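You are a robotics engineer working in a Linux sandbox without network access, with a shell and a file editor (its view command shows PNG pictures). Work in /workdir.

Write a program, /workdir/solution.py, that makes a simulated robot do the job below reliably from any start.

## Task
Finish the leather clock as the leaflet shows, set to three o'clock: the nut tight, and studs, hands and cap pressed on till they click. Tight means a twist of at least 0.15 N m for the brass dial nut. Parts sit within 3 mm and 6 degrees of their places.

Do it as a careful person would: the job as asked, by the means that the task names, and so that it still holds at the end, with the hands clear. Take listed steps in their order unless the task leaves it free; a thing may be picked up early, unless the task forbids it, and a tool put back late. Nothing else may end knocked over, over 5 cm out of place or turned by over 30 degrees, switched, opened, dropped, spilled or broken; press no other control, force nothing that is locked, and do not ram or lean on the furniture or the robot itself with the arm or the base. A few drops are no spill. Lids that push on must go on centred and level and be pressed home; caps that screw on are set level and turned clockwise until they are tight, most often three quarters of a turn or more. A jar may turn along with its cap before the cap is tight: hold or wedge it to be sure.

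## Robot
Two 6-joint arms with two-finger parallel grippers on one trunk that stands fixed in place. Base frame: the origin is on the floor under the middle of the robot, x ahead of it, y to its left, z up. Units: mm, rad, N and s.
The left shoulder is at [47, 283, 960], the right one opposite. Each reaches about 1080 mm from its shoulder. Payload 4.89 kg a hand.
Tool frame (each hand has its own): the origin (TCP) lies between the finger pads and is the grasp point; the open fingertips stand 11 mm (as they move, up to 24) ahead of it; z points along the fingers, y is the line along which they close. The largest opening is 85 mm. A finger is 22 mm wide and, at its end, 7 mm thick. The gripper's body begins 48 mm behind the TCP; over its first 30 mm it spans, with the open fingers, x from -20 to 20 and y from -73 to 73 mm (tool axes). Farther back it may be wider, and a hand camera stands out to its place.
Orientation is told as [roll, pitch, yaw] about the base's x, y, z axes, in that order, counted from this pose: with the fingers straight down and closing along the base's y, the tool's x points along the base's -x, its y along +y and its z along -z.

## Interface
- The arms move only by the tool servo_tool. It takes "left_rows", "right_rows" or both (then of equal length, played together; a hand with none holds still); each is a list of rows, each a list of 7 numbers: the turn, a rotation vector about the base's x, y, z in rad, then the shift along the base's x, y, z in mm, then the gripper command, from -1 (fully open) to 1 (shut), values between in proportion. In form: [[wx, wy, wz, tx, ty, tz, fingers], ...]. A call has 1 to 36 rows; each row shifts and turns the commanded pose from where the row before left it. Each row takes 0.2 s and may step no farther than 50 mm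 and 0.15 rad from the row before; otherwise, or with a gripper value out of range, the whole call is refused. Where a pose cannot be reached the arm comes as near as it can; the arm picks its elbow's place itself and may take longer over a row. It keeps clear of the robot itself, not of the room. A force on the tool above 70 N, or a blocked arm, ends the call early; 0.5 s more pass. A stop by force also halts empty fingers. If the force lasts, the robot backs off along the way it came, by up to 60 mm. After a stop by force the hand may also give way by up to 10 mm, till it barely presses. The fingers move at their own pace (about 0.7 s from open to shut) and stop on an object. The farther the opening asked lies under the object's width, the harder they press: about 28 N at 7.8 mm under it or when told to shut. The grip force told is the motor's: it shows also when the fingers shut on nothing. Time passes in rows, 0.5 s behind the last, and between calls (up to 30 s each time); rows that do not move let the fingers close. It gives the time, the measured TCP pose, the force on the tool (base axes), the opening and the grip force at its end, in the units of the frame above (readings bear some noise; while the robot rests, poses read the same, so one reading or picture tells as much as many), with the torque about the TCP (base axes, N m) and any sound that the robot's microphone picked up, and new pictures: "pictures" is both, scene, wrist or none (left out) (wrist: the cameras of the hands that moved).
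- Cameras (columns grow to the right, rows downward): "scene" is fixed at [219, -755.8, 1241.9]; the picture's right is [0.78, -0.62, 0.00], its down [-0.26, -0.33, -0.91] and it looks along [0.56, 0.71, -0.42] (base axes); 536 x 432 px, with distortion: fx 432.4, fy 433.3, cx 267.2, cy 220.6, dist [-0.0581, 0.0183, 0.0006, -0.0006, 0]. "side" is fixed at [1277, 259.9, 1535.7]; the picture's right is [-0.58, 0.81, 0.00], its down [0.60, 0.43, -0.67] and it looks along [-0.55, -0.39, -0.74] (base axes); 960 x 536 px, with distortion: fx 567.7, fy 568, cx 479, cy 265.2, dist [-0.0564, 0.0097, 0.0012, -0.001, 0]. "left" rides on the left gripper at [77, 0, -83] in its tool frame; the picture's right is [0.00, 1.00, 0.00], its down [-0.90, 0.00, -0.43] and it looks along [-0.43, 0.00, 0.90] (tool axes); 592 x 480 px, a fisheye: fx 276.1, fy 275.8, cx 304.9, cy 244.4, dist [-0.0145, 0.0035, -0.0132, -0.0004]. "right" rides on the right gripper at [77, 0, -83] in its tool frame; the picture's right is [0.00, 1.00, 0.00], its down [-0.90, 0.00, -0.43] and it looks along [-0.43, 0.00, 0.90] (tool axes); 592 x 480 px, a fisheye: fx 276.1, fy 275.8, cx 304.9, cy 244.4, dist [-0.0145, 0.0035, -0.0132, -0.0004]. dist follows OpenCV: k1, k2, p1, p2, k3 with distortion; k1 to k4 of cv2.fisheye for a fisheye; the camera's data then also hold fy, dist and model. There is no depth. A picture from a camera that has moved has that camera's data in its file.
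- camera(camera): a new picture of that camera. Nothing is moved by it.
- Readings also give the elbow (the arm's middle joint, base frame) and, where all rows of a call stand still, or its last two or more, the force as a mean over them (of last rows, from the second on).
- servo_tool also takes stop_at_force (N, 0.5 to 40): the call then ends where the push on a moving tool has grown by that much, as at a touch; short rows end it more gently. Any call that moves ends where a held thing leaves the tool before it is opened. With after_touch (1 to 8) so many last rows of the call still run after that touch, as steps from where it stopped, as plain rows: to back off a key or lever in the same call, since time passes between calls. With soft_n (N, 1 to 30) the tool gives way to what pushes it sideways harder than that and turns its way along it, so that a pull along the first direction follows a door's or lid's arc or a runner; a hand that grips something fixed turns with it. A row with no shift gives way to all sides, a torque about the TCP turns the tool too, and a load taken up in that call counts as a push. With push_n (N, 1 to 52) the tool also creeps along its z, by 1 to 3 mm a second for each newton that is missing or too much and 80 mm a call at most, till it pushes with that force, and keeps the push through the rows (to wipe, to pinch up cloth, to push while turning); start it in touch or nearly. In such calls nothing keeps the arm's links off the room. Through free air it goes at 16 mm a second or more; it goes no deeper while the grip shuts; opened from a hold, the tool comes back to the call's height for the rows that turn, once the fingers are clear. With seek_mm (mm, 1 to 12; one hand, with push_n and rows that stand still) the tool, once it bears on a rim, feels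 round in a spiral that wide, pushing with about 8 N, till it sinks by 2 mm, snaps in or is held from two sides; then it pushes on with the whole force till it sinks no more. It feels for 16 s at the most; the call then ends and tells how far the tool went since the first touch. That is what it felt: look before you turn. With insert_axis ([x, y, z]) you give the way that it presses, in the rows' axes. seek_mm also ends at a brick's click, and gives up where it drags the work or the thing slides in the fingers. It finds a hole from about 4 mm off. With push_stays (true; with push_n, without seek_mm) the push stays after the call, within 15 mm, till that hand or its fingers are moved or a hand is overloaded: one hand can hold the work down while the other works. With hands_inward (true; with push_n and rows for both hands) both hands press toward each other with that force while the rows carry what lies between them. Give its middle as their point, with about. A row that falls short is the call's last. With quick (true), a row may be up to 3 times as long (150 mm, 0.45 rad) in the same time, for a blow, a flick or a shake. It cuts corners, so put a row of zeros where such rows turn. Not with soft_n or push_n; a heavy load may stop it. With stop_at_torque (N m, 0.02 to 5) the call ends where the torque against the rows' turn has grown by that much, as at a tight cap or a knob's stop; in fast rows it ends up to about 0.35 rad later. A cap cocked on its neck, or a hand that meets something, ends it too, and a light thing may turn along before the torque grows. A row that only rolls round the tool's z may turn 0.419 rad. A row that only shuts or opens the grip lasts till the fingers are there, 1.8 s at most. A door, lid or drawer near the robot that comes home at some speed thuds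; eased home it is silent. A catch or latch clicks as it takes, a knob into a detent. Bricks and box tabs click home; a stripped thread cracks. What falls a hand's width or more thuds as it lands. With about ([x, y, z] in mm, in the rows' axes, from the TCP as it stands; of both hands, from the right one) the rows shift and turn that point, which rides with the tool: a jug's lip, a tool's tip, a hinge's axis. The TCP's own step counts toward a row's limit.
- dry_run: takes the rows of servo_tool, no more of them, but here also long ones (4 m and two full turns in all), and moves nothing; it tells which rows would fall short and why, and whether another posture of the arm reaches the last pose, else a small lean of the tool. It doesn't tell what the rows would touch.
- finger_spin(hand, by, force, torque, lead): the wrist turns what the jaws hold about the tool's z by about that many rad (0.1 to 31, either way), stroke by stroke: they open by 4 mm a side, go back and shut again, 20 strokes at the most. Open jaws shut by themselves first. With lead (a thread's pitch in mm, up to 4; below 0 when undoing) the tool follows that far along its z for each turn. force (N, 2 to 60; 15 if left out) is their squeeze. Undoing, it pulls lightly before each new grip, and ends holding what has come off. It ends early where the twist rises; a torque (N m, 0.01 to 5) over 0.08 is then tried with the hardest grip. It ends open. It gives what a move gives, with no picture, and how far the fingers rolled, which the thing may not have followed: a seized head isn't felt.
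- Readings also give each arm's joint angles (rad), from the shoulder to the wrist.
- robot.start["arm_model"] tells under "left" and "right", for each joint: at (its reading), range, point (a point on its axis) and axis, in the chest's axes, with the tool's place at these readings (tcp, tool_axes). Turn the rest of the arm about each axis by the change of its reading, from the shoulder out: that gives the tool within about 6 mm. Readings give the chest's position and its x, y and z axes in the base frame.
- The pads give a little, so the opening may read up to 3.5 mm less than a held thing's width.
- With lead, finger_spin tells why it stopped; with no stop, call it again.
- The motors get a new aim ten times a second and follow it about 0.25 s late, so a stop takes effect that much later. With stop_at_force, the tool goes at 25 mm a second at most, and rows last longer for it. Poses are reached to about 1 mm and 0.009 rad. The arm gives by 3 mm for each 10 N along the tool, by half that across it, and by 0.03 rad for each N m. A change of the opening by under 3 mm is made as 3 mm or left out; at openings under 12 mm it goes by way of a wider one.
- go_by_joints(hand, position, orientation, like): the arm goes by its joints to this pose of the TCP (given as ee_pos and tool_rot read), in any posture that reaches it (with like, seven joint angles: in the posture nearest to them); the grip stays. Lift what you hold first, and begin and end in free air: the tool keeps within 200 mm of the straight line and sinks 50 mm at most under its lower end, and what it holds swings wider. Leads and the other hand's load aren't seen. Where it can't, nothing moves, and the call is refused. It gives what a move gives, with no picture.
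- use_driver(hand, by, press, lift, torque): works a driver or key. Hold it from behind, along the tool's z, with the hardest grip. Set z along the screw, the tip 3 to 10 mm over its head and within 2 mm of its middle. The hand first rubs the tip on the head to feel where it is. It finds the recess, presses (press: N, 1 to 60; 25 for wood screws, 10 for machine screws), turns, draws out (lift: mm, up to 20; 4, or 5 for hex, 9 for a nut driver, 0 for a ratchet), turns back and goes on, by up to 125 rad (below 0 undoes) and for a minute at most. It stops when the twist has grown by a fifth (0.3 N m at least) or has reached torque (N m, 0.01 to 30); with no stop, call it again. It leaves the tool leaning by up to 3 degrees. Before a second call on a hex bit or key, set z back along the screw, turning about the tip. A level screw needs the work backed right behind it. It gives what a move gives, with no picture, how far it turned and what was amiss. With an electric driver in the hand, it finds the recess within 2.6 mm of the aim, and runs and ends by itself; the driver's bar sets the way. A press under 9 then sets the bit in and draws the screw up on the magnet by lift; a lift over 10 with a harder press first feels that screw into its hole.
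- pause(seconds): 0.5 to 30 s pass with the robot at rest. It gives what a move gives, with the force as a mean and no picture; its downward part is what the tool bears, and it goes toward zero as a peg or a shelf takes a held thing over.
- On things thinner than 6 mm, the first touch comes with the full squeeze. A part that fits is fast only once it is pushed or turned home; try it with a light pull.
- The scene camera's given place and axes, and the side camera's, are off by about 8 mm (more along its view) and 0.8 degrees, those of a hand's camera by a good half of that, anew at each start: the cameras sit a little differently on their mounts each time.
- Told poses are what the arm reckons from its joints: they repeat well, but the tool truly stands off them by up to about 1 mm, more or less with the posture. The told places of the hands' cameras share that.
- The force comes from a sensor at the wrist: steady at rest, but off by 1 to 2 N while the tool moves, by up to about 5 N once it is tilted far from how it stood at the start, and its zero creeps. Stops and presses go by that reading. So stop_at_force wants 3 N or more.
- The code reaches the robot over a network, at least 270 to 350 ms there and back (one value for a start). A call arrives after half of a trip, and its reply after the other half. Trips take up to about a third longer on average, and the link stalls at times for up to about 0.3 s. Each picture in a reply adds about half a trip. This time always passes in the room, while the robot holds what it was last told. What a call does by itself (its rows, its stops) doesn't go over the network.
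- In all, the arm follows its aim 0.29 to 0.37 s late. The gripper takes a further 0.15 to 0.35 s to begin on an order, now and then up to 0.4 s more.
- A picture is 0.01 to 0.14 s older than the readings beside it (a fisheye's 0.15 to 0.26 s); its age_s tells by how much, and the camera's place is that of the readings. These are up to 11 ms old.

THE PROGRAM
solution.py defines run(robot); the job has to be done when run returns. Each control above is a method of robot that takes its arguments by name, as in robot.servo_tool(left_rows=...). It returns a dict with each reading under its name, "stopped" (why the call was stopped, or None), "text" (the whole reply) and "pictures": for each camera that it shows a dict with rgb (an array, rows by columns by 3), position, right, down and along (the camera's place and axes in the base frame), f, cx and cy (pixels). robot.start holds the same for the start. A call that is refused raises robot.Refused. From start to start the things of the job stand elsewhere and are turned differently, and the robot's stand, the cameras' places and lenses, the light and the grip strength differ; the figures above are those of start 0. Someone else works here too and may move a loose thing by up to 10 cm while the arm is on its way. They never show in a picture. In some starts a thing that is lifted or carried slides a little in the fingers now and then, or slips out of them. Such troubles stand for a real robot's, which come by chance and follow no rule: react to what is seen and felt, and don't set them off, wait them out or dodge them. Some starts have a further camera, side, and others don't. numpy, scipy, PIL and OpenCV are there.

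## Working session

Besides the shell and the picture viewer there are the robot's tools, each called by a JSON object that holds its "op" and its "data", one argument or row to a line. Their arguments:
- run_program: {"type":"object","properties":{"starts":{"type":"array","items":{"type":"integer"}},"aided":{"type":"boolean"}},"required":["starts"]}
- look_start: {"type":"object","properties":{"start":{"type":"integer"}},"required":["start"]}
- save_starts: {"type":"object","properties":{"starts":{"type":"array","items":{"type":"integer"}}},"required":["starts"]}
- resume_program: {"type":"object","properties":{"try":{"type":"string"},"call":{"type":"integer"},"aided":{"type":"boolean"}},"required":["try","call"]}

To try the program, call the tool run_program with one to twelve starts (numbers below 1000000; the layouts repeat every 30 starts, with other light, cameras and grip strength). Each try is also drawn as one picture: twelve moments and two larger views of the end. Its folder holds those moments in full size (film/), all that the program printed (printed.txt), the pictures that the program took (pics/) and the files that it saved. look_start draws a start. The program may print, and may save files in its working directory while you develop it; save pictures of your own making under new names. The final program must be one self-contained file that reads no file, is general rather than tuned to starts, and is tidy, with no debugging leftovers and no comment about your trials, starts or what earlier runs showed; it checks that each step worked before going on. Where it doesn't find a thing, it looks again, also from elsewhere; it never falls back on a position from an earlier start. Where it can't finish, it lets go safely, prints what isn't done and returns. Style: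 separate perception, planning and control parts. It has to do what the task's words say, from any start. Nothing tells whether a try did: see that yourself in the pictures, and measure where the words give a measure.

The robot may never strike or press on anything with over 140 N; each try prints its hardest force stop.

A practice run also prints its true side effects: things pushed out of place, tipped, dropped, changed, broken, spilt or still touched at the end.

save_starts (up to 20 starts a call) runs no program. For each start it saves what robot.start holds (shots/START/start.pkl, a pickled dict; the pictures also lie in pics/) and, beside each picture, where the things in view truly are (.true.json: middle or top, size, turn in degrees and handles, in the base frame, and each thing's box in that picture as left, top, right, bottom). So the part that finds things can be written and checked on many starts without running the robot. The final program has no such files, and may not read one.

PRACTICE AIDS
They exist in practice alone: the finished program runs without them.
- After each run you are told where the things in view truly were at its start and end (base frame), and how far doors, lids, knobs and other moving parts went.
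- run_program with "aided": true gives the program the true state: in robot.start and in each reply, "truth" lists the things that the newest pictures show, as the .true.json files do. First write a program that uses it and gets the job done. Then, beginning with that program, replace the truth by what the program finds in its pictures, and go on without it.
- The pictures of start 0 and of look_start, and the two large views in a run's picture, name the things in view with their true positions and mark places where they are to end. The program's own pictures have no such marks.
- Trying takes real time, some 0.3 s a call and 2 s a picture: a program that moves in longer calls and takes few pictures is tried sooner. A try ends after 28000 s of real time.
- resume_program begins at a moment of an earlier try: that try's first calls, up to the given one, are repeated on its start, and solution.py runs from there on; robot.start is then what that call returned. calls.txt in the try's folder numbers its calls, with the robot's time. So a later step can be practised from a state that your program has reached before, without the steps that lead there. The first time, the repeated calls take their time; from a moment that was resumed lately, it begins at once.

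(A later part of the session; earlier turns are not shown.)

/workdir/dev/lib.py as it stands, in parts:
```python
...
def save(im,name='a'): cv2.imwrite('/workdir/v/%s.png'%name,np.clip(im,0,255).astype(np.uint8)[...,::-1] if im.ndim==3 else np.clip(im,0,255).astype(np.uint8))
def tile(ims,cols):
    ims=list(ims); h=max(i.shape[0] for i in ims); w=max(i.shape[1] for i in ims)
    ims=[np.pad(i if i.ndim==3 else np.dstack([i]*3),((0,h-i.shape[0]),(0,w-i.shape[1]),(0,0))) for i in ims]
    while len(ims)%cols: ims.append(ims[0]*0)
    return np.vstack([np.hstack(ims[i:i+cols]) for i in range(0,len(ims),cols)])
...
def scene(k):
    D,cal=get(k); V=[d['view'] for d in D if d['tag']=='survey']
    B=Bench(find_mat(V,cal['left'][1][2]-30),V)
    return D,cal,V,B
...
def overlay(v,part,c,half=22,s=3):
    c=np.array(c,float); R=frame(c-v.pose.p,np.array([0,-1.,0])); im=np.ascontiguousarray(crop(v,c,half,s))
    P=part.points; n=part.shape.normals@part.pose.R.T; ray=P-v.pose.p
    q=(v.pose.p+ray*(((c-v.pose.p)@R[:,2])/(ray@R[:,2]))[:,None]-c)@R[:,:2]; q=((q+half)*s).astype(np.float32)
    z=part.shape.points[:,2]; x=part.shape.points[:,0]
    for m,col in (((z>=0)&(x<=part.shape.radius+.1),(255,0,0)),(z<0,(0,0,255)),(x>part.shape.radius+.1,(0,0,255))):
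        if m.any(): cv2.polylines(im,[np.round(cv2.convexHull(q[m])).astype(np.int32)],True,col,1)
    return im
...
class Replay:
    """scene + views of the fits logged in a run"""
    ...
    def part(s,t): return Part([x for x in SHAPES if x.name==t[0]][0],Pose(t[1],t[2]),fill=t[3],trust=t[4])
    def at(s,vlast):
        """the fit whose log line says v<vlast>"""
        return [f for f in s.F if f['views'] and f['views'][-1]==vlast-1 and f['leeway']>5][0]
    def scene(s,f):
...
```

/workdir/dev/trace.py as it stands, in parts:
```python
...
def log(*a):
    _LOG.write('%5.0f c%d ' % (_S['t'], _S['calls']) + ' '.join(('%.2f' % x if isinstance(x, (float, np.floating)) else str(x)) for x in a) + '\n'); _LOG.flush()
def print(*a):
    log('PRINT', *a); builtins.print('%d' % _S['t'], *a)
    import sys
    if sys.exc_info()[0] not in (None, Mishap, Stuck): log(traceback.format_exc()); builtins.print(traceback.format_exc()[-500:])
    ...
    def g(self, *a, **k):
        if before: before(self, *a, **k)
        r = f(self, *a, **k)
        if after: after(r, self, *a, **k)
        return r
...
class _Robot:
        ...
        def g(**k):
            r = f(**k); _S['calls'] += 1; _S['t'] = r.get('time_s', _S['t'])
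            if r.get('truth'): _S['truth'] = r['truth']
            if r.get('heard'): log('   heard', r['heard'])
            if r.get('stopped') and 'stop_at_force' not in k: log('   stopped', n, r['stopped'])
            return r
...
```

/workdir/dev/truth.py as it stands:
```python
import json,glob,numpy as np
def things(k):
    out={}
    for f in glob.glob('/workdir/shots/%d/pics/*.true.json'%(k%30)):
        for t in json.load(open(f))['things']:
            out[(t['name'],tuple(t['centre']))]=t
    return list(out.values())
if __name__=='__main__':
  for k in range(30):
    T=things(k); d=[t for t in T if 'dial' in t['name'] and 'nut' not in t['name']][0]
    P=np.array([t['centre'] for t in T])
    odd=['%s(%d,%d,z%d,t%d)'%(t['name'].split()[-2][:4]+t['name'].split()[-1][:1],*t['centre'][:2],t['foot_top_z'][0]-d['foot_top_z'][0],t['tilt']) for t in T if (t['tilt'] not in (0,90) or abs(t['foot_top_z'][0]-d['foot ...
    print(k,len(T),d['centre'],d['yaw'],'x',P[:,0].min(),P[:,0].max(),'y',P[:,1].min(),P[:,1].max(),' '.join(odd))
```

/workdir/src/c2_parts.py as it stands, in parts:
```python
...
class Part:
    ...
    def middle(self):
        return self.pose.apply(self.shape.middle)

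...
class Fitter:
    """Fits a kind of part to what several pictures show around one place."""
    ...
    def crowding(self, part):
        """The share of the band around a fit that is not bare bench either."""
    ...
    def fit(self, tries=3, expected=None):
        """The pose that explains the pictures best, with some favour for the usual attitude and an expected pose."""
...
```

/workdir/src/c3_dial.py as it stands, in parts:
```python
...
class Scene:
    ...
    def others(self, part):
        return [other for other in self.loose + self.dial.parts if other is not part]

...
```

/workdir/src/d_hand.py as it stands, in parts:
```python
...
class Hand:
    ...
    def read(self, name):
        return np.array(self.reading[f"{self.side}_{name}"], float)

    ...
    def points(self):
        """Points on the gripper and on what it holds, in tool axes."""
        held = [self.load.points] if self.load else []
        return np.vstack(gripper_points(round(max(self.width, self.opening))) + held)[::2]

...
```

```bash
cd /workdir && sed -n '/SEAT round stud at 11/,/SEAT rosette/p' runs/028_start84/log.txt | grep "fit\|move\|PRINT" | cut -c8-140 | awk 'NR<9 || (NR%10<2) || NR>56' | head -36; echo == 83;  sed -n '/SEAT cap/,$p' runs/028_start83/log.txt | grep  "last look\|miss\|find_dial" | cut -c13-80 | head -24 | tr '\n' ';'
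```

```text
670   fit round stud [986.1 244.1 751.6] tilt 90 b-98 fill 0.81 merit 121 moved 0.3 truth d[-0.7 -0.1  0.4] tilt 90 v179
670   move left cost 1.25 risk 0.71 el 79 lean 89 w 22.00 30.00 rest [975.3 160.  753.4] tilt 90 
686   fit round stud [973.  155.2 751.6] tilt 90 b-98 fill 0.81 merit 120 moved 1.8 truth d[-0.6 -0.1  0.4] tilt 90 v183
686   move left cost 1.11 risk 0.74 el 76 lean 89 w 22.00 30.00 rest [977.  235.  753.4] tilt 90 
703   fit round stud [974.8 229.3 751.5] tilt 90 b-99 fill 0.85 merit 125 moved 1.4 truth d[-0.4 -0.2  0.5] tilt 90 v187
703   move left cost 0.97 risk 0.61 el 76 lean 91 w 20.00 28.00 rest [975.4 160.  753.3] tilt 90 
720   fit round stud [973.6 154.9 751.6] tilt 90 b-107 fill 0.89 merit 132 moved 1.2 truth d[ 0.2 -0.7  0.4] tilt 90 v191
720   move left cost 1.39 risk 0.99 el 79 lean 85 w 22.00 30.00 rest [978.  234.7 753.4] tilt 90 
736   move left cost 1.01 risk 0.60 el 78 lean 86 w 22.00 30.00 rest [976.  159.8 753.3] tilt 90 
752   fit round stud [973.8 154.1 751.6] tilt 90 b-108 fill 0.88 merit 127 moved 0.6 truth d[-0.1 -0.9  0.4] tilt 90 v199
819   move left cost 1.92 risk 1.51 el 79 lean 86 w 20.00 28.00 rest [977.9 234.8 753.4] tilt 90 
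836   fit round stud [976.5 230.2 751.6] tilt 90 b-119 fill 0.88 merit 130 moved 1.2 truth d[-0.5 -0.7  0.4] tilt 90 v219
904   move left cost 1.63 risk 1.23 el 76 lean 90 w 22.00 30.00 rest [977.1 159.4 753.3] tilt 90 
921   fit round stud [973.7 155.6 751.5] tilt 90 b-117 fill 0.96 merit 144 moved 1.7 truth d[-0.6 -0.2  0.5] tilt 90 v239
989   move left cost 1.79 risk 1.21 el 78 lean 91 w 20.00 28.00 rest [973.2 234.2 753.3] tilt 90 
1007   fit round stud [976.4 229.9 751.6] tilt 90 b-59 fill 0.79 merit 116 moved 0.9 truth d[-0.4 -0.3  0.4] tilt 90 v259
1075   move left cost 1.62 risk 1.09 el 79 lean 99 w 22.00 30.00 rest [971.5 159.3 753.4] tilt 89 
1091   fit round stud [975.3 155.3 751.5] tilt 90 b-57 fill 0.76 merit 114 moved 1.6 truth d[-0.2  0.3  0.5] tilt 90 v279
1140   fit round stud [974.9 228.9 751.5] tilt 90 b-58 fill 0.81 merit 120 moved 1.3 truth d[ 0.2 -0.3  0.5] tilt 90 v291
1140   move left cost 1.34 risk 0.87 el 79 lean 94 w 22.00 30.00 rest [971.3 159.1 753.3] tilt 90 
1157   fit round stud [973.5 153.8 751.5] tilt 90 b-57 fill 0.82 merit 122 moved 1.0 truth d[-0.4 -0.1  0.5] tilt 90 v295
1157   move left cost 1.61 risk 1.08 el 73 lean 97 w 22.00 30.00 rest [973.  234.1 753.3] tilt 90 
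1174   fit round stud [975.6 229.4 751.6] tilt 90 b-59 fill 0.67 merit 91 moved 0.7 truth d[-0.6 -0.8  0.4] tilt 90 v299
1174   move left cost 1.58 risk 1.20 el 75 lean 101 w 22.00 30.00 rest [971.4 159.2 753.4] tilt 90 
1190   fit round stud [974.  153.8 751.5] tilt 90 b-57 fill 0.79 merit 117 moved 0.5 truth d[ 0.1 -0.2  0.5] tilt 90 v303
1190   move left cost 1.56 risk 1.07 el 70 lean 107 w 20.00 28.00 rest [970.2 228.8 753.3] tilt 90 
1208   fit round stud [976.1 226.3 751.6] tilt 89 b-2 fill 0.77 merit 114 moved 2.7 truth d[-0.1 -0.5  0.4] tilt 90 v307
1208   move left cost 5.33 risk 1.46 el 79 lean 100 w 16 24.00 rest [746.6 202.1 750.1] tilt 49 
1225   fit round stud [749.3 205.1 753.6] tilt 49 b32 fill 0.82 merit 94 moved 1.4 truth d[ 0.2 -0.5 -0. ] tilt 51 v311
1225   move left cost 2.66 risk 1.95 el 55 lean 14 w 16 24.00 seat 
== 83
 last look [0.3 0.1 0. ] offset [-1.   0.2 -0.5] v208;   miss [ 0.4 -0.1  4.2];   miss [-0.4  0.6  4.8];   miss [-0.1 -0.5  3.7];   miss [-0.2 -0.5  3.9];   miss [0.5 0.  4.1];   miss [-1.6 -0.4  4.9];   miss [0.6 1.7 5. ];   miss [ 0.2 -0.7  4.4];   miss [-1.2  0.7  5. ];   miss [1.6 0.6 5. ];   miss [0.4 0.9 4.9];   miss [-1.1 -1.6  5. ];   miss [ 1.4 -0.9  5. ];   miss [ 0.3 -1.8  5.1];   miss [-1.  -0.5  4.8];   miss [-1.4  1.2  4.9];   miss [-0.2  1.6  5.1];   miss [ 1.7 -0.5  5.1];   miss [ 0.1 -1.4  4.9];   miss [-1.3  0.4  4.9]; find_dial [852.3 -31.3 773.3] 94.95 v210; last look [0.2 0.4 0. ] offset [-1.2  0.1 -0.3] v219;   miss [0.  0.  3.9];
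```

```bash
cd /workdir && python - <<'EOF'
import glob,re,collections
import numpy as np
M=collections.defaultdict(list); I=collections.defaultdict(list)
for f in sorted(glob.glob('runs/02[5-8]*/log.txt')):
    seat=None; cur=[]
    for l in open(f):
        if 'SEAT' in l: seat=' '.join(l.split('SEAT ')[1].split()[:2]).replace(' real','')
        if '  miss' in l: cur.append(float(l.split()[-1].strip(']')) if not l.strip().endswith(' ]') else float(l.split()[-2]))
        if 'in at' in l or 'would not go' in l:
            I[seat].append(len(cur))
            if cur: M[seat].append((f[5:16].replace('start','').strip('/'),cur[:7], 'FAIL' if 'would' in l else ''))
            cur=[]
for k in I: print(k,len(I[k]),'pecks',dict(sorted(collections.Counter(I[k]).items())))
for k in ('cap','minute hand','hour hand','nut','rosette'): print(k,M[k])
print([m for k in M if 'stud' in k for m in M[k] if len(m[1])>3])
EOF
```

```text
turquoise stud 31 pecks {0: 30, 1: 1}
pyramid stud 92 pecks {0: 90, 1: 1, 10: 1}
round stud 239 pecks {0: 232, 1: 3, 4: 1, 6: 1, 8: 1, 20: 1}
rosette 27 pecks {0: 27}
nut 28 pecks {0: 27, 20: 1}
hour hand 27 pecks {0: 26, 1: 1}
minute hand 26 pecks {0: 23, 1: 3}
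cap 28 pecks {0: 18, 1: 3, 3: 1, 4: 1, 5: 1, 20: 4}
cap [('025_42', [5.2], ''), ('026_63', [4.4, 4.5, 4.0, 4.5, 4.1, 4.6, 4.1], 'FAIL'), ('026_63', [4.4, 4.4, 4.3, 4.1, 3.8, 4.4, 4.4], 'FAIL'), ('026_63', [5.1, 5.4, 5.1, 5.1, 4.9, 5.2, 5.0], 'FAIL'), ('027_10', [4.6], ''), ('027_80', [4.2, 4.7, 5.0, 5.3, 5.1], ''), ('027_82', [3.7, 4.7, 4.7, 4.8], ''), ('028_83', [4.2, 4.8, 3.7, 3.9, 4.1, 4.9, 5.0], 'FAIL'), ('028_83', [3.9], ''), ('028_88', [3.6, 4.0, 4.9], '')]
minute hand [('025_57', [7.2], ''), ('026_70', [7.3], ''), ('028_88', [7.1], '')]
hour hand [('026_69', [9.9], '')]
nut [('026_74', [7.0, 6.9, 7.1, 7.9, 11.1, 6.9, 6.8], 'FAIL')]
rosette []
[('025_31', [7.3, 7.6, 8.0, 8.9, 8.9, 8.8, 6.8], ''), ('025_34', [6.0, 7.3, 7.9, 8.2, 7.8, 9.3], ''), ('025_52', [5.7, 5.7, 5.7, 5.7], ''), ('027_99', [11.0, 11.0, 11.1, 11.2, 11.2, 11.3, 11.5], 'FAIL'), ('027_99', [5.9, 6.0, 6.1, 6.1, 5.9, 6.1, 5.9], '')]
```

```bash
cd /workdir && cat > /tmp/t.py <<'EOF'
exec(open('/workdir/dev/lib.py').read())
R=Replay('028_start85'); ims=[]
for v in (63,158,286):
    f=R.at(v); sc,part,views=R.scene(f); fit=R.part(f['fit'])
    place=np.r_[part.middle[:2], max(part.points[:,2].min(), sc.bench.table)+8]
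    F=Fitter(part.shape,place,views,sc,sc.others(part)); g=F.fit(expected=part)
    print(v,g.middle,np.degrees(g.tilt),g.score,g.fill,F.crowding(g),g.merit,sc.bench.table_edge)
    ims+=[overlay(w,g,g.middle,30,3) for w in views]
save(tile(ims,9))
EOF
python /tmp/t.py
```

```text
63 [ 589.9  -228.19  741.01] 156.03628807821053 156.3276421515931 0.5260233194554043 0.0016433906806748463 117.47426463888226 586.4195509082952
158 [ 588.65 -229.71  741.1 ] 154.07244504615497 131.6018465308822 0.5114117324257708 0.0005302493192239727 96.1467547496984 586.4195509082952
286 [ 588.63 -229.34  741.3 ] 157.14436605305735 105.60049381187237 0.39862856690853066 0.002631528587153651 60.136247875799775 586.4195509082952
```

View /workdir/v/a.png

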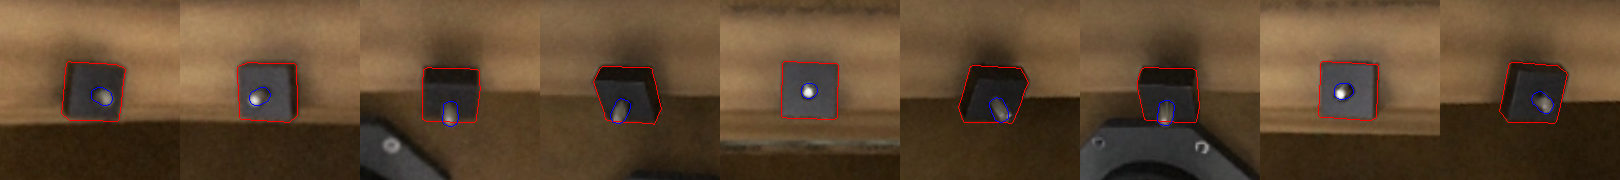

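```bash
cd /workdir; wc -l src/*.py; cat src/e_look.py
```

```text
   143 src/a_geom.py
   167 src/b_view.py
   176 src/c1_bench.py
   447 src/c2_parts.py
   163 src/c3_dial.py
   537 src/c4_plan.py
   178 src/d_hand.py
   211 src/e_look.py
   384 src/f_task.py
  2406 total


# ================================================== Task: looking =====================================================

CLEAR_MERIT = {TURQUOISE: 100, PYRAMID: 140, ROUND: 44, ROSETTE: 700, NUT: 250, HOUR_HAND: 180,
               MINUTE_HAND: 200, CAP: 70}


def outward(side):
    return 1 if side == "left" else -1


class Lookout:
    """Takes the pictures that keep the scene up to date."""
    # Viewpoints on the dial, as (ahead, aside, the wrist's spin).
    CALIBRATION = ((-130, 0, 0), (-40, 110, 0.3), (-60, -90, -1.3), (-60, 60, 1.3), (-20, -20, 2.6), (-100, 70, -2.4),
                   (-90, -50, 0.6))

    def __init__(self, arms):
        self.arms, self.scene, self.rng = arms, None, np.random.default_rng()
        self.mistakes = []

    def first_sight(self, side):
        for x, y in ((720, 60), (720, -80), (780, 200), (640, 30), (800, 0), (680, 300)):
            eyes = np.array([x, outward(side) * y, self.arms.start_level]) + np.array([[40], [70], [100], [140]]) * UP
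            view = self.arms.view(side, eyes, eyes[0] + [40, 0, -300], np.arange(4), 0)
            ring = view and (find_hole_ring(view) or find_hole_ring(view, 0.3) or find_hole_ring(view, 0.18))
            if ring:
                return ring[0], [view]
        raise Stuck("the dial is nowhere to be seen")

    def calibrate(self, side):
        """Looks at the dial's holes from all round till they tell how the hand's camera sits."""
        for _ in range(3):
            centre, views = self.first_sight(side)
            self.arms.keep_above(centre[2] + SHAFT_HEIGHT + 15, centre[0] + 170)
            for count, (ahead, aside, spin) in enumerate(self.CALIBRATION, 1):
                away = unit((centre - BASE * [1, -outward(side), 1]) * [1, 1, 0])
                eye = centre + ahead * away - aside * outward(side) * np.cross(UP, away) + 185 * UP
                view = self.arms.view(side, eye, centre, spin=spin)
                ring = view and find_hole_ring(view)
                if ring:
                    centre = np.r_[ring[0][:2], centre[2]]
                    views.append(view)
                found = calibrate(views) if count > 4 and len(views) > 5 else None
                if found:
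                    return views, found[1]
        raise Stuck("the dial's holes can't be made out")

    def sweep(self, side, mat, rows, scatter=0.0):
        views = []
        for count, u in enumerate(rows):
            for v in np.array([25, 160, 295, 430])[::-1 if count % 2 else 1] * outward(side):
                spot = mat.apply([u, v, 0]) + scatter * self.rng.normal(size=3) * [1, 1, 0]
                eyes = spot + np.array([(0, 0, 230), (-25, 0, 230), (-50, 0, 230), (-50, 0, 270), (-90, 0, 270)])
                views.append(self.arms.view(side, eyes, spot, np.arange(5), 2.6))
        return [view for view in views if view]

    def get_to_know(self):
        """Calibrates both cameras, then finds the mat, the dial and the parts."""
        seen = {side: self.calibrate(side) for side in SIDES}
        level = np.mean([centre[2] for _, centre in seen.values()])
        for side, (views, centre) in seen.items():
            hand = self.arms.hands[side]
            hand.mount, centre = calibrate(views, level) or calibrate(views)
            for view in views:
                view.set_mount(hand.mount)
            hand.tint = mat_tint(views[-2:], centre)
            for view in views:
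                view.tint = hand.tint
        first = [view for views, _ in seen.values() for view in views]
        mat = find_mat(first, level - DIAL_HEIGHT) or Pose(centre - [175, 0, DIAL_HEIGHT], np.eye(3))
        self.arms.keep_above(level + SHAFT_HEIGHT + 15, mat.p[0] + MAT_DEPTH + 40)
        for scatter in (0, 20, 30):
            views = [view for side in SIDES[::-1] for view in self.sweep(side, mat, (70, 210, 345), scatter)]
            found = find_mat(views + first, mat.p[2])
            if found:
                break
        else:
            raise Stuck("the mat can't be made out")
        bench = Bench(found, views)
        bench.clutter, bench.sheets = map_clutter(views, bench, [], 90)
        self.scene = Scene(bench, Dial(np.r_[centre[:2], level], 0))
        self.arms.keep_off(self.scene)
        self.find_dial()
        self.scene.loose = find_parts({shape: shape.count for shape in SHAPES}, views, self.scene)
        bench.clutter, bench.sheets = map_clutter(views, bench, self.scene.loose, 24)
        self.redraw()

    def redraw(self):
        self.scene.redraw()
        self.arms.keep_off(self.scene)

    def around(self, side, place, count, height=150.0, radius=70.0, earlier=()):
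        """Pictures of a place from sides that differ from each other and from those of earlier ones."""
        patch, views = place + level_grid((-9, 0, 9), (-9, 0, 9), 0), []
        eyes = (place + radius * CIRCLE[::4, None] + (height + np.array([0, 25, 55]))[:, None] * UP).reshape(-1, 3)
        hidden = np.array([self.scene.screen.hides(patch, eye).mean() for eye in eyes])
        costs = 6 * hidden + (eyes[:, 2] - place[2] - height) / 30
        for _ in range(count):
            stale = sum(5 * ramp(np.linalg.norm((eyes - view.pose.p)[:, :2], axis=1), 1.7 * radius, 0.3 * radius)
                        for view in [*earlier, *views])
            views += filter(None, [self.arms.view(side, eyes, place, costs + stale)])
        return views

    def find_dial(self):
        """Finds the dial anew, wherever it has got to and however it is turned."""
        dial, side, views = self.scene.dial, self.arms.active, []
        for count in range(12):
            new = self.around(side, dial.centre, 1, 215 + 70 * (count % 4 == 3), 70, views)
            centre = find_face(new[0], dial.centre, 150) if new else None
            if centre is None:
                continue
            views = views + new if np.linalg.norm(centre - dial.centre) < 5 else []
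            dial.centre = centre
            noon = find_noon(views, dial, self.scene.bench) if views else None
            if noon is not None:
                dial.noon = noon
                dial.noon = true_noon(views, dial)
                return self.redraw()
        raise Stuck("the dial is nowhere to be seen")

    def check_dial(self, hand):
        """The hand's picture if it shows the dial about where it was; otherwise the dial is looked for, and None."""
        dial, view = self.scene.dial, hand.look()
        centre = find_face(view, dial.centre, 12)
        if centre is None or np.linalg.norm(centre - dial.centre) > 3.5:
            self.find_dial()
            return None
        dial.centre = centre
        dial.noon = true_noon([view], dial)
        self.scene.redraw()
        return view

    @property
    def known(self):
        return self.scene.loose + self.scene.dial.parts + self.mistakes

    def disbelieve(self, part):
        self.scene.loose.remove(part)
        self.mistakes.append(part)

    def search_near(self, shape, place):
        views = self.around(self.arms.active, np.r_[place[:2], self.scene.bench.level], 4, 210, 90)
        for part in find_parts({shape: 1}, views, self.scene, self.known, 200, place):
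            if part.merit > CLEAR_MERIT[shape] / 2:
                part.sure = False
                self.scene.loose.append(part)

    def search(self, shape, thoroughness):
        """Looks over the whole bench for the parts that are missing."""
        scene = self.scene
        self.mistakes = self.mistakes if thoroughness % 3 < 2 else []
        self.find_dial()
        views = [view for side in SIDES for view in self.sweep(side, scene.bench.pose, (30, 190, 345), 20)]
        present = [part.shape for part in scene.loose + scene.dial.parts]
        wanted = {kind: max(kind.count - present.count(kind), kind is shape) for kind in SHAPES}
        scene.loose += find_parts(wanted, views, scene, self.known, 100 + 50 * thoroughness)

    def refit(self, part, views, leeway=9.0):
        """A new fit near a part's old place; a clock hand is also tried end for end."""
        shape, scene = part.shape, self.scene
        place = np.r_[part.middle[:2], max(part.points[:, 2].min(), scene.bench.table) + 8]
        fits = [Fitter(shape, place, views, scene, scene.others(part), leeway).fit(expected=part)]
        if shape.blade:
            fits.append(Fitter(shape, other_end(part, scene), views, scene, scene.others(part), leeway).fit())
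        return max(fits, key=lambda fit: fit.score)

    def inspect(self, side, part):
        """Measures a part's pose, and its neighbours', from close by; None if it isn't there."""
        views = self.around(side, part.middle, 3)
        fit = self.refit(part, views) if views else None
        on_mat = fit and self.scene.bench.beyond_mat(fit.middle) < 8 and not self.scene.dial.carries(fit)
        if fit is None or fit.fill < 0.2 or fit.merit < CLEAR_MERIT[part.shape] * (0.15 if on_mat else 1):
            return None
        part.pose, part.fill, part.sure = fit.pose, fit.fill, True
        for other in self.scene.loose:
            if other is not part and np.linalg.norm(other.points - part.middle, axis=1).min() < 40:
                fit = self.refit(other, views, 4.0)
                if fit.fill > 0.5 and not overlap(fit, part):
                    other.pose = fit.pose
        return views

    def shows_in(self, seat):
        home = self.scene.dial.pose @ seat.pose
        part = Part(seat.shape, home)
        return bool(self.inspect(self.arms.active, part)) and stands_at(part, home)

    def pointing(self, seat):
        """By how much a part on the shaft is turned from where it should point."""
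        dial = self.scene.dial
        for _ in range(4):
            views = self.around(self.arms.active, dial.centre, 2, 185, 50)
            centres = [find_face(view, dial.centre, 12) for view in views]
            if views and all(centre is not None and np.linalg.norm(centre - dial.centre) < 3 for centre in centres):
                dial.noon = true_noon(views, dial)
                return turn_error(seat.shape, dial.pose @ seat.pose, views, self.scene)
            self.find_dial()
        raise Mishap("the dial can't be made out")

    def last_look(self, hand, part, views):
        """How far from its reckoned place a part shows to a hand that is about to take it."""
        view, others, middle = hand.look(), self.scene.others(part), part.middle
        fitters = [Fitter(part.shape, middle, some, self.scene, others, 3.0) for some in ([view], views + [view])]
        alone, jointly = (fitter.refine(middle, part.pose.R, (0.9, 0.9, 0, 0, 0, 0), 7) for fitter in fitters)
        unmoved = fitters[0].scores(middle[None], part.pose.R[None])[0][0]
        shift, plain = np.linalg.norm(alone.middle - middle), ramp(alone.fill / part.fill, 0.3, 0.5)
        gone = not plain and looks_bare(view, part)
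        if gone or alone.fill > 0.8 * part.fill and shift > 2.5 and unmoved < 0.6 * alone.score:
            raise Mishap(f"the {part.shape.name} is no longer where it was")
        return jointly.middle + 0.6 * plain * ramp(shift, 2.4, 1.2) * (alone.middle - jointly.middle) - middle
```

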